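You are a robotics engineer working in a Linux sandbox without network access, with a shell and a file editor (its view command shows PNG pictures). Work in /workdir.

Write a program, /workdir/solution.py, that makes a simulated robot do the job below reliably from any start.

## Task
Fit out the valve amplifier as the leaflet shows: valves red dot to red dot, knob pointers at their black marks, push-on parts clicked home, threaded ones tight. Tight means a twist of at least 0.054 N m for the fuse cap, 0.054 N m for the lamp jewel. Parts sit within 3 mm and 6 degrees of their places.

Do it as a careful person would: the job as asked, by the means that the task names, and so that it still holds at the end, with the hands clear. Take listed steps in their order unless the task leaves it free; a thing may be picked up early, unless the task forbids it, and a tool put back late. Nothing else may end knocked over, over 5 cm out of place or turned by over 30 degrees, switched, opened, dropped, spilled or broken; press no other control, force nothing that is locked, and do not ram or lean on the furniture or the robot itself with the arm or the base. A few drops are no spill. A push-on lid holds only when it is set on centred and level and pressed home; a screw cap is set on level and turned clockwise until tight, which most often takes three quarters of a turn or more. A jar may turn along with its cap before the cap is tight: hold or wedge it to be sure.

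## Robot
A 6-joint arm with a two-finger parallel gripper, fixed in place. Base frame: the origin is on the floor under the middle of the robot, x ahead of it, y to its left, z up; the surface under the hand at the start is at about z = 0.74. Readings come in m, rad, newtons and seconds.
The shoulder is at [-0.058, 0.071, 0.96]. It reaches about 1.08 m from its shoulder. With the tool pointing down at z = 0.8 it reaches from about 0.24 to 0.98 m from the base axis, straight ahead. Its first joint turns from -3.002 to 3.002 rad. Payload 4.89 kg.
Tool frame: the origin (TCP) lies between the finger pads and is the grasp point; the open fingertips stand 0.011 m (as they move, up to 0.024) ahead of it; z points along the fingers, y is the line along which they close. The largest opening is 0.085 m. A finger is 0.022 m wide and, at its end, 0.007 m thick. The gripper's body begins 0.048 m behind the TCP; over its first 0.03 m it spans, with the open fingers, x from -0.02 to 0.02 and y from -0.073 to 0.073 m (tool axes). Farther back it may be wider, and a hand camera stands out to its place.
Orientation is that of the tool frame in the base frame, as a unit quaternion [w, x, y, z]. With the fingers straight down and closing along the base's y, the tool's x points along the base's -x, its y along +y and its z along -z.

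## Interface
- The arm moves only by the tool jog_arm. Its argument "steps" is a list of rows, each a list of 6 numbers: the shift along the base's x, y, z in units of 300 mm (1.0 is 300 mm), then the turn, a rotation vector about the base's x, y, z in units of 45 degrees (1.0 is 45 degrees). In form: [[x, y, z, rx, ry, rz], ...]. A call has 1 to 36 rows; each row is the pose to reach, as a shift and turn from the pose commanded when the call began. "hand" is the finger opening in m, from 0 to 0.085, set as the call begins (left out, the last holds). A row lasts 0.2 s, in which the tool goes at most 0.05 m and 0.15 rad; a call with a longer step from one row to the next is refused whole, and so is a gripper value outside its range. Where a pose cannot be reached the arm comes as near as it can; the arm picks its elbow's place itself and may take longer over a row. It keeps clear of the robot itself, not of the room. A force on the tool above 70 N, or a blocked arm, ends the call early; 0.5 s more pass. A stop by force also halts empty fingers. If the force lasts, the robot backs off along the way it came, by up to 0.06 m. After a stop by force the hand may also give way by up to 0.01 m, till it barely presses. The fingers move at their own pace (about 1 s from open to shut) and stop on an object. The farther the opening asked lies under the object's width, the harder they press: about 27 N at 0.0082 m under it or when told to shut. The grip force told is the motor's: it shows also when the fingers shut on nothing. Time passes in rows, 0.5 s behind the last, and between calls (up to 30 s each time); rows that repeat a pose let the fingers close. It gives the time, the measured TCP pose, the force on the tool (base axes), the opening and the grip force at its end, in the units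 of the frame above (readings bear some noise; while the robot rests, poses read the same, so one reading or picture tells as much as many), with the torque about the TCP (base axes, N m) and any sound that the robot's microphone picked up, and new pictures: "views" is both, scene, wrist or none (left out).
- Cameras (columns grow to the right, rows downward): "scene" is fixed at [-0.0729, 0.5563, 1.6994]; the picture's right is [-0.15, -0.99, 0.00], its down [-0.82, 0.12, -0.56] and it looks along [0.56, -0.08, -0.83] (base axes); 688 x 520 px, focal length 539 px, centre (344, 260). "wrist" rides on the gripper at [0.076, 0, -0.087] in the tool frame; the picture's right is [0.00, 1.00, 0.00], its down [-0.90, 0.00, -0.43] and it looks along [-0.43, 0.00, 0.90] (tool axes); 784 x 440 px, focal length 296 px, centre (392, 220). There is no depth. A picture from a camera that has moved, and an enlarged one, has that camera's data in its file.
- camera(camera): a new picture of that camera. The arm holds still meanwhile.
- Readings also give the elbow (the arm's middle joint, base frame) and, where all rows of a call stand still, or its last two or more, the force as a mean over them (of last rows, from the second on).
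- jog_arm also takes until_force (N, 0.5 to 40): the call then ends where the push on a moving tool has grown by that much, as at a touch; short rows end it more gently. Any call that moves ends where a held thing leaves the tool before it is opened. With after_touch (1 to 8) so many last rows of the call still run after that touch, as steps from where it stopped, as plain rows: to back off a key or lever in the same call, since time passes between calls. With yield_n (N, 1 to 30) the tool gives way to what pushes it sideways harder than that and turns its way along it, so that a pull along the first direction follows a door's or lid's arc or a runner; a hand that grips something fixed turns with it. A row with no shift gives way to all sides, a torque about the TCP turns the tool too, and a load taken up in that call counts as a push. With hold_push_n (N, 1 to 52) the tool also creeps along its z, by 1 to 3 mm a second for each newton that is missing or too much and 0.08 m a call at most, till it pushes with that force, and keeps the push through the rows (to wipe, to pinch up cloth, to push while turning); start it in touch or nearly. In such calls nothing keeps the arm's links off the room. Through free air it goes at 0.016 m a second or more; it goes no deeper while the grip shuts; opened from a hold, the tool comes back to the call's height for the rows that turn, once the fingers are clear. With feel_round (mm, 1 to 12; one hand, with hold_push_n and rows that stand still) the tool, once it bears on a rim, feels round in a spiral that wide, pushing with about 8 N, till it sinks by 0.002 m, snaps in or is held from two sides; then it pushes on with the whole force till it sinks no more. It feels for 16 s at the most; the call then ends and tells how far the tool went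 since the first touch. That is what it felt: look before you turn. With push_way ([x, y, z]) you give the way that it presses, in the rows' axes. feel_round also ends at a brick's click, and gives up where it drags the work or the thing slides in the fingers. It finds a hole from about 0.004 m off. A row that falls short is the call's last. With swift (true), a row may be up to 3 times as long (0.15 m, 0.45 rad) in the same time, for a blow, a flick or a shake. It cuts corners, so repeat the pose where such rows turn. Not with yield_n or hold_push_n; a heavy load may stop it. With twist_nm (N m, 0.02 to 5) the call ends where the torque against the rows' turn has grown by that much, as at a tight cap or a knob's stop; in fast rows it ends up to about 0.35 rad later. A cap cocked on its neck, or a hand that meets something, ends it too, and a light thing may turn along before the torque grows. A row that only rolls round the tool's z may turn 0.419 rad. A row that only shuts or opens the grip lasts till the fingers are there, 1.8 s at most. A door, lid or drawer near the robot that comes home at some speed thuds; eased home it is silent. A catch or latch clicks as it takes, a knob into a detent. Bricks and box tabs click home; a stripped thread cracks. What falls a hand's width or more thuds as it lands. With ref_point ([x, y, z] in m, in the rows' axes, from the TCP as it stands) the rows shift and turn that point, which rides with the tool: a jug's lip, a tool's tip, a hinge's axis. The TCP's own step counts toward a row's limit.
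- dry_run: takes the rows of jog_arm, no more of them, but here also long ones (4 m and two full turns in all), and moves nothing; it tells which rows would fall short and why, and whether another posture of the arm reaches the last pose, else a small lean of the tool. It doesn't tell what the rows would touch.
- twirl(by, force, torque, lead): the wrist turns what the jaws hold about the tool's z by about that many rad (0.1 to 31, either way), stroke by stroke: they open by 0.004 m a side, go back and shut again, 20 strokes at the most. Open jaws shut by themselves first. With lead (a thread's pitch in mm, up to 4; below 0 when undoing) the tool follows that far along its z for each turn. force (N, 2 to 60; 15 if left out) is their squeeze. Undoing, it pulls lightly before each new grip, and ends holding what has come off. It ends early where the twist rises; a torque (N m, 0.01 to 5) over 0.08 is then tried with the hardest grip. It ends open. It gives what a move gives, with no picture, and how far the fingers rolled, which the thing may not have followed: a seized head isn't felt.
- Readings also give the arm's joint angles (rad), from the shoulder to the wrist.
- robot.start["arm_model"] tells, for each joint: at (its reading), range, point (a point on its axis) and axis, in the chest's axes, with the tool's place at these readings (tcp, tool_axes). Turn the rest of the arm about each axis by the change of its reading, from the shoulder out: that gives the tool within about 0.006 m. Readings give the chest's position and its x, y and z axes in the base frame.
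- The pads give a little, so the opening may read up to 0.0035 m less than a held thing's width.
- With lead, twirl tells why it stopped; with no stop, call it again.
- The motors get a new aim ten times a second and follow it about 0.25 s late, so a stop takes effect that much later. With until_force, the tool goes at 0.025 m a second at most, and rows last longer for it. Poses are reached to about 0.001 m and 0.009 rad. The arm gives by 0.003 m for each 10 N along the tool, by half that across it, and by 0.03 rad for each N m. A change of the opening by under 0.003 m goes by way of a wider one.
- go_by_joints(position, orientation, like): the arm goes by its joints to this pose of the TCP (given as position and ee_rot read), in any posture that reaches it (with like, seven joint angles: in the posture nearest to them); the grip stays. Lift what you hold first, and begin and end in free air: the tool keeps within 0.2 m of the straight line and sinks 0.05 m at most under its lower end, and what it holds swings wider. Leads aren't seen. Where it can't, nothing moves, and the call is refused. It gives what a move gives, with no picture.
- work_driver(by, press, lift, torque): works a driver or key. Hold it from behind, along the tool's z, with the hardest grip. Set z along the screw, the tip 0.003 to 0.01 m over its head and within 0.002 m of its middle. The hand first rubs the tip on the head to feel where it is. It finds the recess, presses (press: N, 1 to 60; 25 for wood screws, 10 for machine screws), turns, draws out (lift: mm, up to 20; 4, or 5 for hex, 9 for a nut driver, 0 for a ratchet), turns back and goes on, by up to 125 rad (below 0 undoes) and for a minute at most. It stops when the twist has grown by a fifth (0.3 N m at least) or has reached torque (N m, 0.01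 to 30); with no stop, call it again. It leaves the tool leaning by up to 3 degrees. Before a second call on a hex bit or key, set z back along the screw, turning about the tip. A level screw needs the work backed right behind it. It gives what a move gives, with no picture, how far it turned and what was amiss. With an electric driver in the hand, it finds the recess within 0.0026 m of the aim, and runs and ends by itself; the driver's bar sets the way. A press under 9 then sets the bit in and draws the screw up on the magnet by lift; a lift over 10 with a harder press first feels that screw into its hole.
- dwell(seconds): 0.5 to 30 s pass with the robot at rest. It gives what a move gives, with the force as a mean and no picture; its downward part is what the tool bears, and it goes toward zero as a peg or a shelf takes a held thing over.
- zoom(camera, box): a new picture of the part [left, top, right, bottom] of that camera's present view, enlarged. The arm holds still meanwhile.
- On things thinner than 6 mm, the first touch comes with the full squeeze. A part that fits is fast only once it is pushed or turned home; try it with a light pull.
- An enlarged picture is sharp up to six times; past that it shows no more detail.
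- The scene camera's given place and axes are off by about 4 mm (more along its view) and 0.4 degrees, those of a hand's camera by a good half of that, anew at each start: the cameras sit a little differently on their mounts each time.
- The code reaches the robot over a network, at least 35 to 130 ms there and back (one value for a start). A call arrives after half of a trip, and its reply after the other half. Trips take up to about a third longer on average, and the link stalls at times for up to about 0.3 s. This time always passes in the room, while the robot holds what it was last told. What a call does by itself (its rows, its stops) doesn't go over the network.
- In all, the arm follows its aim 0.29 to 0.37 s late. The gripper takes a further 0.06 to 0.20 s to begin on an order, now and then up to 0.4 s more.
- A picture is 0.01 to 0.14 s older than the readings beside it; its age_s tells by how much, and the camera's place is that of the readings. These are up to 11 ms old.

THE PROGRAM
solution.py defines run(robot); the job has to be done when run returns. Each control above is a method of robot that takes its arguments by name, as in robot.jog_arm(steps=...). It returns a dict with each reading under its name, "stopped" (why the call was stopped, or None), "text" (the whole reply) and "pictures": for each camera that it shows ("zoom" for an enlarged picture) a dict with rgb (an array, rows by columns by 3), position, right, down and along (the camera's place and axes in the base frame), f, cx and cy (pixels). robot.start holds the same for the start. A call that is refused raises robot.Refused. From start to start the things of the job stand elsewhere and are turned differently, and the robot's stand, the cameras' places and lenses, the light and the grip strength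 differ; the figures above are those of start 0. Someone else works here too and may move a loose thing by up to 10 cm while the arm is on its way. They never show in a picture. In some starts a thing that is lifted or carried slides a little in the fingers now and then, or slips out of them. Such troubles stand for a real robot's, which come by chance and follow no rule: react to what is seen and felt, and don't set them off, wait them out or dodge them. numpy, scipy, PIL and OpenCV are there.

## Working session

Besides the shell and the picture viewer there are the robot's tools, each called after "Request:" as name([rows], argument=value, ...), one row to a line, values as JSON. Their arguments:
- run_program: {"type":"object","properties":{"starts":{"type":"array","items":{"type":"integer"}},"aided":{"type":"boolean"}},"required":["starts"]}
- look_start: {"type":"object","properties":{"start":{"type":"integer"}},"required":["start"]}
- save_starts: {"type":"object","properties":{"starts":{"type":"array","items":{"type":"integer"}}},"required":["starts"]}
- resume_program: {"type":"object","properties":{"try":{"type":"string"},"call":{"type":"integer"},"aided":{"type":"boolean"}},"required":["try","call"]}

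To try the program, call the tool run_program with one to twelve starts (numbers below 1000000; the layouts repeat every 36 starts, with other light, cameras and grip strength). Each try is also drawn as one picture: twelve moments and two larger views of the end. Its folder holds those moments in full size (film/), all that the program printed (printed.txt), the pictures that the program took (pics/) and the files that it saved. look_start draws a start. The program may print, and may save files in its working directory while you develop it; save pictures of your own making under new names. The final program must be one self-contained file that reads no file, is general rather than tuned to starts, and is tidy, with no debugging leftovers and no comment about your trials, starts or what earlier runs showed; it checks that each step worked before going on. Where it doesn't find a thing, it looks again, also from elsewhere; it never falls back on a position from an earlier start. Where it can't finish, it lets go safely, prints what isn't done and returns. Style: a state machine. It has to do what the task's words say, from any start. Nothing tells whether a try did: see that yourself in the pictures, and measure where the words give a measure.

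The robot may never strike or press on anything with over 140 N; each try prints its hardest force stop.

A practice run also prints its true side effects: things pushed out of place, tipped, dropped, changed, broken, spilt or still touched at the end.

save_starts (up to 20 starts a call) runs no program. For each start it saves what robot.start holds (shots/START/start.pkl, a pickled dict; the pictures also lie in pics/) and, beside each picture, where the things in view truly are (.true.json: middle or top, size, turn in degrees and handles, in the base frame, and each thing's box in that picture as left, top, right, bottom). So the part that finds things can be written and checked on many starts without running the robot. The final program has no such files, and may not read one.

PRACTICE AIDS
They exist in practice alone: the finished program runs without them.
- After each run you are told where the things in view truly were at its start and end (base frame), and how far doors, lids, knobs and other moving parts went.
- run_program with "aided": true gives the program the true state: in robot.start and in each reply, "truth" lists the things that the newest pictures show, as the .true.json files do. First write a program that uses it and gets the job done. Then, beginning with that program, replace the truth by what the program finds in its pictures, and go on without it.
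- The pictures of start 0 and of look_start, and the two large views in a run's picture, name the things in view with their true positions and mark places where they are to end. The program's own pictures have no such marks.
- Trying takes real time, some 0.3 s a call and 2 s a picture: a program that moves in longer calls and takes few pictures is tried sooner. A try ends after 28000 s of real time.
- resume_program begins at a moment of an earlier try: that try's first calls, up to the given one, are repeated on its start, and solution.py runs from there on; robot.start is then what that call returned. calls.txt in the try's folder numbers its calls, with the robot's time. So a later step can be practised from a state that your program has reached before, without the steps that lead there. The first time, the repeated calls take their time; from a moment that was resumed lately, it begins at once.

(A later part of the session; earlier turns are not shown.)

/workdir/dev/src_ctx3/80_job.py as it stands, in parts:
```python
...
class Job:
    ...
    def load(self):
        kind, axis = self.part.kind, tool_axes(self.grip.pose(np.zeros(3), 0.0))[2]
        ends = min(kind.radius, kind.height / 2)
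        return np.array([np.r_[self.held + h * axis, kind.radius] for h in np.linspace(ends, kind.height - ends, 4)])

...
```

```bash
cd /workdir; python3 dev/ana2.py '027*'; python3 - <<'E'
import pickle,glob,numpy as np,os
for d in sorted(glob.glob('shots/*'),key=lambda s:int(s.split('/')[1])):
    s=pickle.load(open(d+'/start.pkl','rb'))
    j=np.array(s['joint angles'])
    if abs(j[5]-1.571)>0.1 or d.endswith('/308') or j[3]<0 : print(d,np.round(s['position'],3),np.round(s['ee_rot'],2),j,s['elbow'])
print(len(glob.glob('shots/*')))
E
```

```text
== 027_start286 cal 26 0.1311 !!chassis moved [0.8741, -0.1424, 0.7973] -0.198 SURVEY(23v 15/15) | smaval L14 F-0* | smaval L14 F-0* | smaval L13 F0* | valshi L20 F0* | valshi L20 F0* | valshi L20 F0* | outval L1 F-0* ~8 | outval L3 F0* ~stage~45 | recval !!TROUBLE the rectifier valve is no longer in its place SURVEY(23v 7/7) ~stage~-45 | recval ~-24 | recval L13 F0(1.8)* | glafus L21 F0 L0 | fuscap L5 F0 T18.9:0.16 ~24 | lamjew L1 F1 T18.8:0.18 | poikno L8 F0* !!chassis moved [0.874, -0.1425, 0.7973] -0.1973 | poikno L9 F-0* | poikno L9 F-0* DONE t=1412.0
== 027_start289 cal 26 0.1374 SURVEY(23v 15/15) | smaval L14 F0(1.7)* | smaval L15 F0(2.1)* | smaval L14 F-0* | valshi L20 F-0* | valshi L3 F-0* | valshi L20 F0* | outval L12 F0* | outval L12 F0* ~stage~-45 | recval | recval L2 F0* | glafus L21 F!NO-0 L-0 | fuscap L2 F0 T18.8:0.21 | lamjew L1 F1 T18.7:0.23 | poikno L9 F0* ~stage~-8 | poikno !!TROUBLE the pointer knob could not be carried SURVEY(24v 2/2) | poikno L8 F-1* ~-8 | poikno L8 F0* DONE t=1220.5
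== 027_start293 cal 27 0.1029 SURVEY(24v 15/15) ~8 | smaval L13 F-0* | smaval L6 F0* | smaval L13 F0* | valshi L20 F0* | valshi L0* | valshi L10 F0* | outval L1 F-0* | outval L1 F-0* | recval L1 F-0* | glafus L-0 | fuscap L0 F0 T18.7:0.20 | lamjew L1 F1 T18.8:0.28 ~16 | poikno L0* | poikno !!TROUBLE the pointer knob is not between the fingers SURVEY(24v 2/2) | poikno L8 F0* ~16 | poikno L0* DONE t=1159.8
== 027_start295 cal 27 0.0778 SURVEY(24v 15/15) ~16 | smaval L6 F-0* ~8 | smaval L6 F-0(1.9)* V(1.7,-1) ~stage~45 | smaval | smaval L8 F0* V(1.8,2) ~16 | valshi L20 F-0* | valshi L20 F0* | valshi L20 F0* | outval L1 F0* | outval L12 F0* ~stage~-45 | recval !!TROUBLE the rectifier valve is not where it was seen SURVEY(24v 7/7) ~flat | recval ~stage~-45 | recval | recval L13 F0* | glafus L21 F-0 L-0 | fuscap L5 F0 T18.8:0.21 | lamjew L1 F1 T18.8:0.21 ~stage | poikno ~-32 | poikno L8 F0* | poikno L9 F0* | poikno L9 F0* DONE t=1445.9
== 027_start296 cal 27 0.0785 SURVEY(23v 15/15) ~8 | smaval L7 F1* | smaval L7 F-0* | smaval L8 F0* V(1.4,0) | valshi L20 F0* | valshi L17 F0* | valshi L20 F-1(1.9)* ~-40 | outval L12 F0* V(0.2,-2) | outval L12 F-0* | recval L1 F0* | glafus L0 | fuscap L0 F1 T18.7:0.11 | lamjew L1 F!NO1 T20.1:0.13 !!chassis moved [0.8528, -0.1955, 0.7973] -1.6638 | poikno L10 F0(1.8)* ~stage~16 | poikno !!TROUBLE the pointer knob is not between the fingers SURVEY(24v 2/2) ~8 | poikno L9 F0* !!chassis moved [0.8528, -0.1958, 0.7973] -1.6632 | poikno L10 F0* DONE t=1197.0
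== 027_start297 cal 28 0.1236 SURVEY(23v 15/15) | smaval L8 F0* | smaval L6 F-0* V(1.0,1) | smaval L6 F0* | valshi L17 F0* | valshi L-0* | valshi L20 F-0* | outval L1 F0* ~8 | outval L9 F0* | recval L1 F0* | glafus L20 F!NO0 L0 ~-16 | fuscap L0 F0 T18.8:0.21 | lamjew L1 F1 T18.7:0.27 | poikno L9 F0* ~-24 | poikno !!TROUBLE the pointer knob is not between the fingers SURVEY(24v 2/2) | poikno L8 F0* ~stage~-40 | poikno | poikno L-0* DONE t=1353.9
== 027_start299 cal 25 0.131 SURVEY(24v 15/15) | smaval L6 F0* V(1.2,0) | smaval L6 F0* ~-8 | smaval L13 F-0* | valshi L20 F0* | valshi L20 F-0* ~8 | valshi L0* | outval L1 F-0* | outval L4 F0* ~flat | recval ~stage~45 | recval | recval L11 F0* | glafus L22 F0 L0 | fuscap L5 F0 T18.8:0.07 T19.3:0.10 | lamjew L1 F1 T18.7:0.13 | poikno L1 F0* | poikno L9 F-0* ~-16 | poikno L8 F0* DONE t=1171.4
== 027_start301 cal 31 0.0893 SURVEY(24v 15/15) ~8 | smaval L6 F0* !!chassis moved [0.2498, 0.75, 0.7973] -1.8062 | smaval L8 F0* !!chassis moved [0.2497, 0.7499, 0.7973] -1.8068 ~8 | smaval L13 F-0* !!chassis moved [0.2498, 0.7501, 0.7973] -1.8062 ~8 | valshi L20 F0* | valshi L0* | valshi L20 F0* | outval L1 F-0* | outval L1 F-0* ~flat~18 | recval ~stage~45 | recval | recval L1 F0* | glafus L-0 !!chassis moved [0.2497, 0.7498, 0.7973] -1.8065 | fuscap L4 F0 T19.1:0.15 | lamjew L1 F1 T18.8:0.20 ~stage~16 | poikno | poikno L9 F-0* ~16 | poikno L9 F0* | poikno L8 F-0* DONE t=1168.7
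== 027_start308 !!TROUBLE it found no way there; nothing moved !!TROUBLE it found no way there; nothing moved !!TROUBLE it found no way there; nothing moved !!TROUBLE it found no way there; nothing moved !!TROUBLE it found no way there; nothing moved
== 027_start310 cal 27 0.0788 SURVEY(24v 15/15) | smaval L6 F-0* V(1.0,-0) | smaval L14 F0* V(1.2,-0) | smaval L13 F0* !!chassis moved [0.8355, -0.2613, 0.7973] 0.0325 | valshi L20 F0* | valshi L20 F0* | valshi L19 F0* | outval L4 F-0* ~8 | outval L1 F0* ~16 | recval L3 F0* ~8 | glafus L20 F-0 L-0 ~8 | fuscap L0 F-0 T18.8:0.16 ~40 | lamjew L1 F1 T18.7:0.22 | poikno L9 F0* | poikno L8 F-0* | poikno L8 F-0* DONE t=1274.0
== 027_start320 cal 27 0.1929 !!chassis moved [0.7192, 0.0227, 0.7973] -1.309 SURVEY(22v 15/15) | smaval L6 F0* V(1.0,1) | smaval L6 F3 L3 F0* V(1.0,1) | smaval L6 F-0* !!chassis moved [0.7194, 0.0225, 0.7973] -1.3099 | valshi L0* | valshi L19 F-0* !!chassis moved [0.7195, 0.0226, 0.7973] -1.3097 ~8 | valshi L20 F0* | outval L1 F0* | outval L1 F0* !!chassis moved [0.7193, 0.0225, 0.7973] -1.3107 ~flat | recval ~stage~-45 | recval | recval L12 F0* | glafus L20 F!NO-0 L-0 | fuscap L0 F0 T18.7:0.17 | lamjew L1 F1 T19.0:0.25 ~8 | poikno L0* ~stage~-8 | poikno | poikno L9 F0* ~stage~16 | poikno ~8 | poikno L1 F0* DONE t=1247.3
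== 027_start323 cal 26 0.1697 SURVEY(24v 15/15) | smaval L6 F-0* V(1.4,1) | smaval L14 F0* | smaval L8 F0* | valshi L6 F-0* !!chassis moved [0.511, -0.358, 0.7973] -2.2859 | valshi L14 F0* | valshi L20 F0* !!chassis moved [0.5109, -0.3582, 0.7973] -2.2852 | outval L12 F-0* | outval L13 F0* ~stage~-55 | recval | recval L11 F-0* | glafus L11 F-1 L-1 | fuscap L4 F0 T18.8:0.11 | lamjew L1 F1 T18.8:0.24 !!chassis moved [0.5108, -0.3581, 0.7973] -2.2848 | poikno L9 F0* ~-8 | poikno L8 F0* ~48 | poikno L9 F0* DONE t=1120.7
shots/247 [-0.06  -0.557  1.124] [0. 0. 1. 0.] [-2.019  0.688  0.     0.686  4.513 -1.571  1.122] [-0.0507, -0.2458, 1.288]
shots/308 [-0.047 -0.385  1.124] [0. 0. 1. 0.] [ 1.642 -1.531  0.     1.398 -0.133  1.571  1.642] [0.0845, -0.4242, 0.9769]
102
```

```bash
cd /workdir; python3 - <<'E'
import pickle,glob,numpy as np,os
for d in sorted(glob.glob('shots/*'),key=lambda s:int(s.split('/')[1])):
    s=pickle.load(open(d+'/start.pkl','rb'))
    j=np.array(s['joint angles'])
    print(d[6:],int(d[6:])%36,np.round(s['position'],2),np.round(s['ee_rot'],1),j.round(2))
E
```

```text
0 0 [0.18 0.46 1.06] [0. 0. 1. 0.] [ 1.03 -0.07  0.    1.86  1.79  1.57  1.03]
1 1 [ 0.4  -0.18  1.11] [-0.  0.  1. -0.] [-0.84 -0.3   0.    1.9   1.6   1.57 -0.84]
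2 2 [0.56 0.08 1.06] [0. 0. 1. 0.] [-0.12 -0.    0.    1.78  1.78  1.57 -0.12]
3 3 [ 0.36 -0.31  1.12] [ 0. -0.  1. -0.] [-1.13 -0.19  0.    1.81  1.62  1.57 -1.13]
4 4 [ 0.57 -0.16  1.1 ] [0. 0. 1. 0.] [-0.56  0.06  0.    1.6   1.67  1.57 -0.56]
5 5 [ 0.42 -0.22  1.07] [-0.  0.  1. -0.] [-0.87 -0.22  0.    1.94  1.72  1.57 -0.87]
6 6 [0.18 0.6  1.01] [0. 0. 1. 0.] [1.16 0.3  0.   1.56 1.86 1.57 1.16]
7 7 [0.39 0.32 1.09] [0. 0. 1. 0.] [ 0.47 -0.13  0.    1.82  1.69  1.57  0.47]
8 8 [ 0.39 -0.19  1.04] [-0.  0.  1. -0.] [-0.87 -0.3   0.    2.07  1.78  1.57 -0.87]
9 9 [ 0.56 -0.05  1.11] [0. 0. 1. 0.] [-0.38 -0.02  0.    1.67  1.65  1.57 -0.38]
10 10 [ 0.65 -0.    1.04] [0. 0. 1. 0.] [-0.23  0.21  0.    1.6   1.81  1.57 -0.23]
11 11 [ 0.18 -0.52  1.05] [0. 0. 1. 0.] [-1.6   0.08  0.    1.72  1.8   1.57 -1.59]
12 12 [ 0.54 -0.08  1.11] [0. 0. 1. 0.] [-0.44 -0.04  0.    1.69  1.65  1.57 -0.44]
13 13 [0.08 0.56 1.11] [0. 0. 1. 0.] [1.3  0.11 0.   1.53 1.65 1.57 1.3 ]
14 14 [0.3  0.37 1.1 ] [0. 0. 1. 0.] [ 0.69 -0.17  0.    1.84  1.67  1.57  0.69]
15 15 [ 0.28 -0.54  1.1 ] [0. 0. 1. 0.] [-1.41  0.19  0.    1.47  1.66  1.57 -1.41]
16 16 [ 0.34 -0.48  1.01] [0. 0. 1. 0.] [-1.29  0.16  0.    1.74  1.89  1.57 -1.29]
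17 17 [0.48 0.37 1.02] [0. 0. 1. 0.] [0.48 0.18 0.   1.69 1.87 1.57 0.48]
18 18 [ 0.61 -0.04  1.1 ] [0. 0. 1. 0.] [-0.32  0.11  0.    1.58  1.68  1.57 -0.32]
19 19 [ 0.57 -0.27  1.03] [0. 0. 1. 0.] [-0.72  0.2   0.    1.65  1.85  1.57 -0.72]
20 20 [ 0.54 -0.3   1.07] [0. 0. 1. 0.] [-0.8   0.16  0.    1.59  1.75  1.57 -0.8 ]
21 21 [ 0.36 -0.3   1.05] [0. 0. 1. 0.] [-1.1  -0.18  0.    1.97  1.78  1.57 -1.1 ]
22 22 [ 0.41 -0.36  1.11] [0. 0. 1. 0.] [-1.06 -0.01  0.    1.67  1.65  1.57 -1.06]
23 23 [ 0.56 -0.13  1.11] [0. 0. 1. 0.] [-0.52  0.01  0.    1.64  1.65  1.57 -0.52]
24 24 [0.54 0.14 1.02] [0. 0. 1. 0.] [0.01 0.03 0.   1.87 1.9  1.57 0.01]
25 25 [0.44 0.18 1.08] [0. 0. 1. 0.] [ 0.12 -0.22  0.    1.93  1.7   1.57  0.11]
26 26 [ 0.62 -0.06  1.05] [0. 0. 1. 0.] [-0.34  0.17  0.    1.64  1.81  1.57 -0.34]
27 27 [0.55 0.13 1.06] [0. 0. 1. 0.] [-0.    0.02  0.    1.76  1.78  1.57 -0.  ]
28 28 [ 0.59 -0.04  1.11] [0. 0. 1. 0.] [-0.32  0.07  0.    1.58  1.65  1.57 -0.32]
29 29 [0.57 0.03 1.03] [0. 0. 1. 0.] [-0.22  0.04  0.    1.82  1.86  1.57 -0.22]
30 30 [0.32 0.39 1.09] [0. 0. 1. 0.] [ 0.69 -0.09  0.    1.78  1.69  1.57  0.69]
31 31 [ 0.32 -0.31  1.04] [ 0. -0.  1. -0.] [-1.19 -0.24  0.    2.04  1.8   1.57 -1.2 ]
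32 32 [0.39 0.24 1.07] [0. 0. 1. 0.] [ 0.3  -0.25  0.    1.97  1.72  1.57  0.3 ]
33 33 [0.55 0.11 1.06] [ 0. -0.  1.  0.] [-0.04  0.    0.    1.78  1.78  1.57 -0.04]
34 34 [0.56 0.29 1.05] [0. 0. 1. 0.] [0.29 0.19 0.   1.61 1.8  1.57 0.29]
35 35 [ 0.15 -0.42  1.11] [0. 0. 1. 0.] [-1.68 -0.21  0.    1.84  1.63  1.57 -1.68]
36 0 [0.56 0.06 1.03] [0. 0. 1. 0.] [-0.15  0.02  0.    1.85  1.87  1.57 -0.15]
37 1 [ 0.11 -0.61  1.05] [0. 0. 1. 0.] [-1.72  0.26  0.    1.5   1.76  1.57 -1.72]
38 2 [ 0.53 -0.17  1.12] [0. 0. 1. 0.] [-0.62 -0.01  0.    1.65  1.63  1.57 -0.61]
39 3 [ 0.3  -0.4   1.12] [0. 0. 1. 0.] [-1.32 -0.11  0.    1.74  1.62  1.57 -1.32]
72 0 [0.51 0.2  1.05] [0. 0. 1. 0.] [ 0.15 -0.02  0.    1.82  1.8   1.57  0.15]
73 1 [ 0.15 -0.59  1.08] [0. 0. 1. 0.] [-1.65  0.23  0.    1.48  1.71  1.57 -1.65]
236 20 [ 0.27 -0.45  1.11] [0. 0. 1. 0.] [-1.41 -0.02  0.    1.68  1.66  1.57 -1.41]
247 31 [-0.06 -0.56  1.12] [0. 0. 1. 0.] [-2.02  0.69  0.    0.69  4.51 -1.57  1.12]
272 20 [ 0.37 -0.33  1.06] [0. 0. 1. 0.] [-1.11 -0.13  0.    1.92  1.79  1.57 -1.11]
283 31 [ 0.31 -0.46  1.12] [0. 0. 1. 0.] [-1.34  0.04  0.    1.6   1.63  1.57 -1.34]
288 0 [0.49 0.07 1.11] [0. 0. 1. 0.] [-0.14 -0.19  0.    1.83  1.64  1.57 -0.14]
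291 3 [ 0.36 -0.24  1.07] [0. 0. 1. 0.] [-1.02 -0.3   0.    2.    1.7   1.57 -1.02]
294 6 [0.57 0.04 1.11] [0. 0. 1. 0.] [-0.19  0.01  0.    1.65  1.65  1.57 -0.19]
299 11 [ 0.54 -0.33  1.07] [0. 0. 1. 0.] [-0.84  0.18  0.    1.54  1.73  1.57 -0.84]
301 13 [0.35 0.29 1.06] [0. 0. 1. 0.] [ 0.46 -0.22  0.    1.98  1.76  1.57  0.46]
303 15 [ 0.47 -0.22  1.08] [ 0.  0.  1. -0.] [-0.78 -0.09  0.    1.82  1.74  1.57 -0.78]
304 16 [ 0.43 -0.36  1.11] [0. 0. 1. 0.] [-1.03  0.03  0.    1.63  1.66  1.57 -1.03]
308 20 [-0.05 -0.39  1.12] [0. 0. 1. 0.] [ 1.64 -1.53  0.    1.4  -0.13  1.57  1.64]
310 22 [0.55 0.09 1.02] [0. 0. 1. 0.] [-0.09  0.02  0.    1.87  1.9   1.57 -0.09]
319 31 [ 0.4  -0.28  1.11] [0. 0. 1. 0.] [-0.99 -0.16  0.    1.79  1.63  1.57 -0.99]
323 35 [ 0.22 -0.53  1.02] [0. 0. 1. 0.] [-1.52  0.16  0.    1.73  1.89  1.57 -1.52]
324 0 [0.29 0.37 1.1 ] [0. 0. 1. 0.] [ 0.7  -0.19  0.    1.84  1.65  1.57  0.7 ]
327 3 [ 0.17 -0.42  1.12] [ 0.  0.  1. -0.] [-1.63 -0.2   0.    1.81  1.61  1.57 -1.63]
330 6 [0.52 0.36 1.12] [0. 0. 1. 0.] [0.43 0.18 0.   1.44 1.62 1.57 0.43]
335 11 [ 0.56 -0.02  1.12] [0. 0. 1. 0.] [-0.3  -0.02  0.    1.65  1.63  1.57 -0.3 ]
337 13 [0.3  0.35 1.07] [0. 0. 1. 0.] [ 0.64 -0.21  0.    1.95  1.74  1.57  0.64]
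339 15 [ 0.3  -0.33  1.04] [0. 0. 1. 0.] [-1.26 -0.22  0.    2.02  1.8   1.57 -1.26]
340 16 [ 0.51 -0.13  1.08] [0. 0. 1. 0.] [-0.58 -0.1   0.    1.83  1.74  1.57 -0.58]
344 20 [ 0.34 -0.49  1.11] [0. 0. 1. 0.] [-1.29  0.14  0.    1.49  1.63  1.57 -1.29]
346 22 [0.54 0.19 1.04] [0. 0. 1. 0.] [0.11 0.05 0.   1.79 1.84 1.57 0.11]
355 31 [ 0.29 -0.45  1.09] [0. 0. 1. 0.] [-1.36  0.    0.    1.7   1.7   1.57 -1.36]
359 35 [ 0.07 -0.48  1.03] [0. 0. 1. 0.] [-1.83 -0.03  0.    1.88  1.86  1.57 -1.83]
360 0 [0.24 0.58 1.11] [0. 0. 1. 0.] [1.04 0.23 0.   1.38 1.61 1.57 1.04]
363 3 [-0.1  -0.37  1.12] [0. 0. 1. 0.] [ 1.49 -1.53  0.    1.37 -0.16  1.57  1.49]
366 6 [0.16 0.55 1.08] [0. 0. 1. 0.] [1.16 0.13 0.   1.58 1.72 1.57 1.16]
371 11 [ 0.46 -0.15  1.08] [0. 0. 1. 0.] [-0.67 -0.19  0.    1.9   1.71  1.57 -0.67]
373 13 [-0.1   0.47  1.11] [0. 0. 1. 0.] [ 1.62 -0.04  0.    1.7   1.67  1.57  1.62]
375 15 [ 0.18 -0.58  1.05] [0. 0. 1. 0.] [-1.6   0.23  0.    1.55  1.78  1.57 -1.6 ]
380 20 [ 0.36 -0.35  1.1 ] [ 0. -0.  1.  0.] [-1.15 -0.12  0.    1.79  1.67  1.57 -1.15]
391 31 [ 0.32 -0.33  1.03] [ 0. -0.  1. -0.] [-1.22 -0.18  0.    2.03  1.85  1.57 -1.22]
395 35 [ 0.35 -0.34  1.03] [ 0. -0.  1. -0.] [-1.18 -0.13  0.    1.99  1.87  1.57 -1.18]
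396 0 [0.24 0.39 1.05] [ 0. -0.  1.  0.] [ 0.82 -0.18  0.    1.96  1.78  1.57  0.81]
399 3 [ 0.08 -0.56  1.1 ] [ 0.  0.  1. -0.] [-1.78  0.12  0.    1.57  1.69  1.57 -1.78]
402 6 [0.4  0.25 1.08] [0. 0. 1. 0.] [ 0.31 -0.2   0.    1.91  1.71  1.57  0.31]
407 11 [ 0.1  -0.5   1.05] [0. 0. 1. 0.] [-1.76  0.01  0.    1.78  1.8   1.57 -1.75]
409 13 [0.39 0.18 1.07] [0. 0. 1. 0.] [ 0.14 -0.32  0.    2.02  1.7   1.57  0.14]
416 20 [ 0.45 -0.29  1.1 ] [0. 0. 1. 0.] [-0.91 -0.06  0.    1.74  1.68  1.57 -0.91]
427 31 [ 0.35 -0.28  1.1 ] [ 0. -0.  1.  0.] [-1.11 -0.27  0.    1.92  1.65  1.57 -1.11]
431 35 [ 0.32 -0.32  1.09] [ 0. -0.  1. -0.] [-1.23 -0.23  0.    1.91  1.68  1.57 -1.23]
435 3 [ 0.38 -0.27  1.12] [0. 0. 1. 0.] [-1.04 -0.22  0.    1.83  1.61  1.57 -1.04]
443 11 [ 0.02 -0.56  1.11] [0. 0. 1. 0.] [-1.88  0.13  0.    1.52  1.65  1.57 -1.88]
445 13 [-0.07  0.57  1.04] [0. 0. 1. 0.] [1.57 0.2  0.   1.6  1.8  1.57 1.57]
452 20 [ 0.48 -0.19  1.04] [0. 0. 1. 0.] [-0.73 -0.09  0.    1.92  1.83  1.57 -0.73]
463 31 [ 0.45 -0.09  1.07] [0. 0. 1. 0.] [-0.58 -0.27  0.    1.98  1.71  1.57 -0.58]
467 35 [ 0.47 -0.31  1.06] [0. 0. 1. 0.] [-0.92  0.03  0.    1.75  1.78  1.57 -0.92]
471 3 [ 0.05 -0.6   1.07] [0. 0. 1. 0.] [-1.8   0.24  0.    1.48  1.73  1.57 -1.8 ]
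479 11 [ 0.36 -0.44  1.09] [0. 0. 1. 0.] [-1.23  0.07  0.    1.63  1.7   1.57 -1.23]
481 13 [0.33 0.53 1.04] [0. 0. 1. 0.] [0.88 0.23 0.   1.58 1.81 1.57 0.87]
499 31 [ 0.44 -0.29  1.11] [0. 0. 1. 0.] [-0.94 -0.08  0.    1.72  1.64  1.57 -0.94]
503 35 [ 0.46 -0.2   1.09] [ 0.  0.  1. -0.] [-0.76 -0.15  0.    1.85  1.7   1.57 -0.76]
515 11 [ 0.56 -0.03  1.1 ] [0. 0. 1. 0.] [-0.34 -0.02  0.    1.71  1.69  1.57 -0.34]
535 31 [ 0.11 -0.46  1.08] [0. 0. 1. 0.] [-1.75 -0.09  0.    1.81  1.72  1.57 -1.75]
539 35 [ 0.12 -0.58  1.01] [0. 0. 1. 0.] [-1.7   0.23  0.    1.65  1.88  1.57 -1.7 ]
571 31 [ 0.56 -0.21  1.07] [0. 0. 1. 0.] [-0.65  0.09  0.    1.66  1.75  1.57 -0.66]
575 35 [ 0.32 -0.47  1.1 ] [0. 0. 1. 0.] [-1.32  0.06  0.    1.62  1.68  1.57 -1.33]
607 31 [ 0.3  -0.5   1.05] [0. 0. 1. 0.] [-1.37  0.13  0.    1.68  1.81  1.57 -1.37]
```

```bash
cd /workdir; cp solution.py dev/solution_027.py; cp -r dev/src dev/src_ctx6
cat > solution.py <<'E'
import numpy as np
def run(robot):
    s = robot.start
    j = np.array(s['joint angles']); print(j, s['position'])
    sh = np.array([0.06, 0, 0.96])
    def go(turn, r, z):
        b = turn + np.arcsin(0.134 / r)
        p = [sh[0] + r * np.cos(b), r * np.sin(b), z]
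        try:
            a = robot.go_by_joints(position=p, orientation=[0, 0, 1, 0], like=[turn, 0.1, 0, 1.2, 1.3, np.pi / 2, turn])
            print('ok', round(turn, 2), r, z, a['joint angles'], a['position'], a['time'], a['stopped']); return a
        except robot.Refused as e:
            print('no', round(turn, 2), r, z, str(e)[:60])
    done = False
    for turn in (-1.3, -0.6, 0, 0.6, 1.1, 1.6):
        for r, z in ((0.5, 1.26), (0.4, 1.4)):
            if go(turn, r, z): done = True; break
        if done: break
    if done:
        for t2 in (-1.3, -0.6, 0, 0.6):
            if go(t2, 0.55, 1.26): break
E
```

```text
(no output)
```

Request:
resume_program(try="027_start308", call=0)

```text
refused: call: 1 to 6 in that try
```

Request:
run_program(starts=[308])

```text
start 308: the program ran to its end; ended at 8 s after 8 calls; force stops 0; side effects: none; picture: runs/028_start308/film.png
truly, at the start (base frame, m): amplifier chassis middle [0.272, -0.375, 0.805], turned -113.0 degrees; small valve middle [0.489, -0.137, 0.766], turned 93.0 degrees; valve shield middle [0.573, -0.103, 0.769], turned 99.0 degrees; small valve middle [0.477, -0.206, 0.779], turned -175.0 degrees; valve shield middle [0.49, -0.022, 0.769], turned 82.0 degrees; small valve middle [0.542, -0.196, 0.766], turned -76.0 degrees; valve shield middle [0.401, -0.102, 0.769], turned -67.0 degrees; output valve middle [0.182, -0.7, 0.788], turned -158.0 degrees; output valve middle [0.231, -0.738, 0.788], turned -83.0 degrees; rectifier valve middle [-0.008, -0.561, 0.756], turned -137.0 degrees; pointer knob middle [-0.008, -0.685, 0.748], turned 27.0 degrees; pointer knob middle [0.072, -0.76, 0.748], turned -176.0 degrees; pointer knob middle [-0.034, -0.63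, 0.748], turned -63.0 degrees; fuse cap middle [0.456, -0.631, 0.751], turned 164.0 degrees; lamp jewel middle [0.194, -0.847, 0.749], turned 61.0 degrees
truly, at the end (base frame, m): amplifier chassis middle [0.272, -0.375, 0.805], turned -113.0 degrees; small valve middle [0.489, -0.137, 0.766], turned 93.0 degrees; valve shield middle [0.573, -0.103, 0.769], turned 99.0 degrees; small valve middle [0.477, -0.206, 0.779], turned -175.0 degrees; valve shield middle [0.49, -0.022, 0.769], turned 82.0 degrees; small valve middle [0.542, -0.196, 0.766], turned -76.0 degrees; valve shield middle [0.401, -0.102, 0.769], turned -67.0 degrees; output valve middle [0.182, -0.7, 0.788], turned -158.0 degrees; output valve middle [0.231, -0.738, 0.788], turned -83.0 degrees; rectifier valve middle [-0.008, -0.561, 0.756], turned -137.0 degrees; pointer knob middle [-0.008, -0.685, 0.748], turned 27.0 degrees; pointer knob middle [0.072, -0.76, 0.748], turned -176.0 degrees; pointer knob middle [-0.034, -0.63, 0.748], turned -63.0 degrees; fuse cap middle [0.456, -0.631, 0.751], turned 164.0 degrees; lamp jewel middle [0.194, -0.847, 0.749], turned 61.0 degrees
[ 1.642 -1.531  0.     1.398 -0.133  1.571  1.642] [-0.0467, -0.3853, 1.1235]
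no -1.3 0.5 1.26 it found no way there; nothing moved
no -1.3 0.4 1.4 it found no way there; nothing moved
no -0.6 0.5 1.26 it found no way there; nothing moved
no -0.6 0.4 1.4 it found no way there; nothing moved
no 0 0.5 1.26 it found no way there; nothing moved
no 0 0.4 1.4 it found no way there; nothing moved
ok 0.6 0.5 1.26 [0.599, 0.017, 0.0, 1.251, 1.269, 1.567, 0.597] [0.3817, 0.3828, 1.2602] 5.2 None
ok -1.3 0.55 1.26 [-1.3, 0.143, 0.0, 1.112, 1.255, 1.571, -1.299] [0.3316, -0.4784, 1.2601] 8.3 None
```

View /workdir/runs/028_start308/film.png

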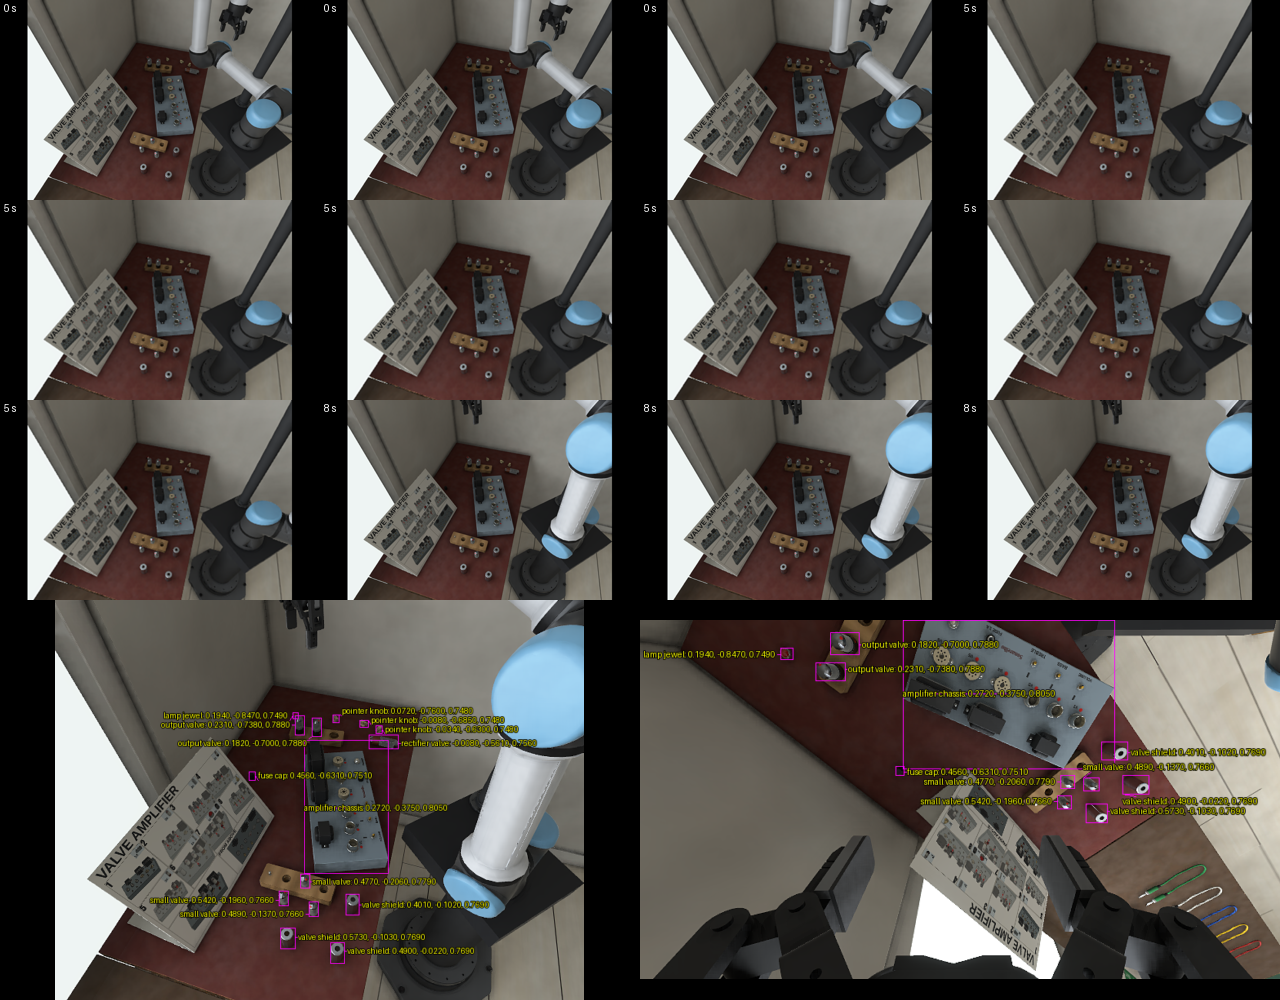

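```bash
cd /workdir; for s in 293 296 297; do echo == $s; grep -n -B9 -A12 "not between" runs/027_start$s/log.txt | cut -c1-200; done
```

```text
== 293
318-STATE choose pointer knob t 943.3 call 416
319-   chassis [[-0.0286, 0.0047], [-0.0866, -0.0299], [-0.1197, -0.032], [-0.161, -0.0399]]
320-STATE measure pointer knob t 945.9 call 418
321-   quality pointer knob 1.0679999589920044 4.8764
322-STATE plan pointer knob t 949.1 call 420
323-plan True True slack 0.01 [0.7773, -0.0388, 0.769, 6.4472, 0.0] [0.7, 0.3339, 0.83, -0.787, 0.0]
324-STATE pick pointer knob t 949.1 call 420
325-   hover [392.1442] [394.9113]
326-gripped [-0.1307, 0.1187, -0.292] 0.0001 [-0.11, 0.0, -0.32]
327:TROUBLE the pointer knob is not between the fingers
328-STATE recover pointer knob t 959.6 call 425
329-STATE choose pointer knob t 963.6 call 427
330-   chassis [[-0.3191, 0.0613], [-0.2858, 0.1256], [-0.2899, 0.126], [-0.3179, 0.1249]]
331-   found pointer knob [1.0193, -0.0714, 0.74] False 1665.9611 1683.3291
332-   found pointer knob [0.6933, -0.0751, 0.74] False 1580.2409 1580.2409
333-survey 24 2 2 2
334-STATE measure pointer knob t 1066.5 call 481
335-   quality pointer knob 1.0861999988555908 5.0457
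336-STATE plan pointer knob t 1081.0 call 483
337-plan True True slack 0.01 [0.6942, -0.0744, 0.769, 6.6165, 0.0] [0.7, 0.3339, 0.83, -0.787, 0.0]
338-STATE pick pointer knob t 1081.0 call 483
339-   hover [392.3839] [395.1547]
== 296
326-STATE choose pointer knob t 948.9 call 425
327-   chassis [[-0.3151, -0.0705], [-0.1846, -0.0766], [-0.1104, -0.0532], [0.0077, -0.0367]]
328-STATE measure pointer knob t 951.7 call 427
329-   quality pointer knob 0.9731000065803528 5.3861
330-STATE plan pointer knob t 957.1 call 429
331-plan False True slack 0.01 [0.8616, -0.5632, 0.7703, 5.3861, 0.2793] [0.6649, -0.1662, 0.7703, 5.7352, 0.2793]
332-STATE pick pointer knob t 957.1 call 429
333-   hover [374.9672] [374.9672]
334-gripped [-0.1495, -0.5134, 0.2209] 0.0002 [-0.25, -0.1, 0.11]
335:TROUBLE the pointer knob is not between the fingers
336-STATE recover pointer knob t 971.5 call 434
337-STATE choose pointer knob t 975.6 call 436
338-   chassis [[-0.4135, -0.0092], [-0.3043, -0.0402], [-0.233, -0.0132], [-0.1513, 0.0714]]
339-   found pointer knob [0.829, -0.5242, 0.74] False 1761.3803 1776.7589
340-   found pointer knob [0.7114, -0.6232, 0.74] False 1591.341 1591.341
341-survey 24 2 2 2
342-STATE measure pointer knob t 1096.3 call 493
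343-   quality pointer knob 0.9836999773979187 5.2761
344-STATE plan pointer knob t 1109.0 call 495
345-plan True True slack 0.01 [0.8257, -0.5241, 0.7703, 6.8469, 0.1396] [0.7905, -0.1123, 0.8313, -0.093, 0.1396]
346-STATE pick pointer knob t 1109.0 call 495
347-   hover [365.291] [386.3201]
== 297
327-STATE choose pointer knob t 1078.3 call 435
328-   chassis [[-0.3404, -0.1204], [-0.2924, -0.1733], [-0.2723, -0.1525], [-0.3153, 0.0126]]
329-STATE measure pointer knob t 1081.3 call 437
330-   quality pointer knob 1.0221999883651733 5.524
331-STATE plan pointer knob t 1088.5 call 440
332-plan True True slack 0.01 [0.9837, 0.3896, 0.7714, 10.2364, -0.4189] [0.7341, 0.3519, 0.8324, 6.765, -0.4189]
333-STATE pick pointer knob t 1088.5 call 440
334-   hover [373.8698] [392.4046]
335-gripped [0.3544, 0.1608, -0.6919] 0.0 [0.02, 0.11, 0.06]
336:TROUBLE the pointer knob is not between the fingers
337-STATE recover pointer knob t 1099.1 call 446
338-STATE choose pointer knob t 1103.3 call 448
339-   chassis [[-0.3589, -0.1354], [-0.3226, -0.1277], [-0.2816, -0.1047], [-0.2296, -0.1034]]
340-   found pointer knob [1.0384, 0.3366, 0.74] False 2949.5594 2949.5594
341-   found pointer knob [0.8565, 0.078, 0.74] False 1590.4143 1590.4143
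342-survey 24 2 2 2
343-STATE measure pointer knob t 1205.3 call 501
344-   quality pointer knob 1.020799994468689 0.3403
345-STATE plan pointer knob t 1218.3 call 503
346-plan True True slack 0.01 [0.857, 0.0794, 0.769, 5.0527, 0.0] [0.7296, 0.3495, 0.83, 6.765, 0.0]
347-STATE pick pointer knob t 1218.3 call 503
348-   hover [392.4074] [395.1794]
```

```bash
cd /workdir; grep -n -B28 -A22 "TROUBLE" runs/027_start295/log.txt | cut -c1-200; grep -h recentre runs/027*/log.txt; grep -n -B10 -A10 "TROUBLE" runs/027_start289/log.txt | cut -c1-200
```

```text
196-   call 243 t 603.8 enter stopped in row 8: the force on the tool changed by as much as was asked
197-  lowered [0.2539, -0.2198, 11.5996] 
198-   call 244 t 606.2 enter the tool went since the first touch: [-0.0005, -0.0005, -0.0008] | heard: snap | stopped in row 3: it sank and bears again, or is held from two sides; the commanded pose 
199-  felt True [-0.3096, -0.3409, 0.0998] [-1.83, -1.08, 3.55] heard: snap
200-STATE release output valve t 606.2 call 244
201-STATE verify output valve t 609.7 call 246
202-   quality output valve 0.7953000068664551 2.9661
203-verify output valve [-0.1, -0.4, 0.0] 0.9794
204-STATE next_step output valve t 611.1 call 248
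205-STATE choose output valve t 611.1 call 248
206-   chassis [[-0.1837, 0.0907], [-0.0861, 0.0191], [-0.0468, -0.0033], [-0.093, -0.0175]]
207-STATE measure rectifier valve t 612.9 call 250
208-   quality rectifier valve 0.9104999899864197 1954.1319580078125 71.99919891357422
209-STATE plan rectifier valve t 617.5 call 252
210-plan False True slack 0.01 [0.523, -0.2793, 0.7671, -0.1834, 0.7854] [0.5771, 0.042, 0.8255, 6.0998, -0.7854]
211-STATE pick rectifier valve t 617.5 call 252
212-   hover [260.8768] [746.0652]
213-gripped [-0.5441, -0.3712, 0.0203] 0.0316 [-0.1, -0.12, 0.12]
214-STATE carry rectifier valve t 634.5 call 258
215-STATE set_down rectifier valve t 638.0 call 259
216-  steer [0.3578, -0.1887, -60.5817]
217-  steer [-0.2005, 0.2253, -0.4608]
218-   call 261 t 645.4 set_down stopped in row 12: the force on the tool changed by as much as was asked
219-set down -0.0183
220-STATE measure rectifier valve t 649.0 call 263
221-   quality rectifier valve 0.1923999935388565 1.2314
222-   quality rectifier valve 0.24310000240802765 1.7321
223-   quality rectifier valve 0.19380000233650208 1.9291
224:TROUBLE the rectifier valve is not where it was seen
225-STATE recover rectifier valve t 654.4 call 269
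226-STATE choose rectifier valve t 657.4 call 270
227-   chassis [[-0.2326, 0.1682], [-0.062, 0.1], [-0.0026, 0.0828], [-0.0007, 0.0647]]
228-   found rectifier valve [0.553, 0.0569, 0.756] True 9722.6317 7708.1892
229-   found pointer knob [0.6832, -0.3345, 0.74] False 2318.149 2318.149
230-   found pointer knob [0.6887, -0.415, 0.74] False 1651.5268 1685.3676
231-   found pointer knob [0.7702, -0.358, 0.74] False 1437.2578 1437.2578
232-   found fuse cap [0.5432, -0.196, 0.74] False 1051.1127 1051.1127
233-   found lamp jewel [0.5502, -0.379, 0.74] False 659.4168 323.1842
234-   found glass fuse [0.7673, 0.3002, 0.744] False 77.0498 63.2804
235-survey 24 2 7 7
236-STATE measure rectifier valve t 785.6 call 329
237-   quality rectifier valve 0.857200026512146 2348.16259765625 20.538400650024414
238-STATE plan rectifier valve t 805.5 call 331
239-plan False False slack 0.01 [0.61, 0.0275, 0.7661, -0.4504, -0.0] [0.5736, 0.0742, 0.7661, 0.9459, 0.0]
240-STATE pick rectifier valve t 805.5 call 331
241-   hover [2002.5775] [1529.7599]
242-gripped [0.5102, -0.3594, -0.4538] 0.0308 [-0.11, -0.09, -0.06]
243-STATE carry rectifier valve t 823.9 call 337
244-STATE set_down rectifier valve t 827.1 call 338
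245-  steer [0.4972, 0.6346, -43.1091]
246-  steer [-0.4102, -0.3326, 0.491]
  recentre [-2.8836, -3.5997, 0.8975] [-1.6, -3.0, 0.6]
  recentre [0.4838, -2.6659, 0.8928] [-0.4, 0.4, 0.3]
343-   chassis [[-0.156, 0.142], [-0.1879, 0.1115], [-0.2308, 0.1704], [-0.2146, 0.25]]
344-STATE measure pointer knob t 992.0 call 439
345-   quality pointer knob 1.0052000284194946 4.098
346-STATE plan pointer knob t 997.2 call 441
347-plan False True slack 0.01 [0.4217, -0.8, 0.7694, 7.2396, -0.1396] [0.3141, -0.6939, 0.7694, 12.1265, -0.1396]
348-STATE pick pointer knob t 997.2 call 441
349-   hover [386.7696] [398.2917]
350-gripped [0.0103, 0.6203, -0.1493] 0.0299 [0.04, -0.13, -0.02]
351-STATE carry pointer knob t 1011.7 call 448
352-   call 449 t 1014.7 carry stopped in row 12: the held thing left the tool; the commanded pose is now the measured one
353:TROUBLE the pointer knob could not be carried
354-STATE recover pointer knob t 1014.7 call 449
355-STATE choose pointer knob t 1019.6 call 452
356-   chassis [[0.0582, 0.2015], [0.0026, 0.2014], [-0.0413, 0.2728], [-0.0432, 0.4199]]
357-   found pointer knob [0.3585, -0.7337, 0.74] False 1977.9345 1977.9345
358-   found pointer knob [0.2146, -0.6545, 0.74] False 1582.8713 1582.8713
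359-survey 24 2 2 2
360-STATE measure pointer knob t 1120.0 call 506
361-   quality pointer knob 1.0113999843597412 3.2725
362-STATE plan pointer knob t 1134.0 call 508
363-plan True True slack 0.01 [0.3594, -0.7362, 0.769, 4.8433, 0.0] [0.6201, -0.3639, 0.83, -0.84, 0.0]
```

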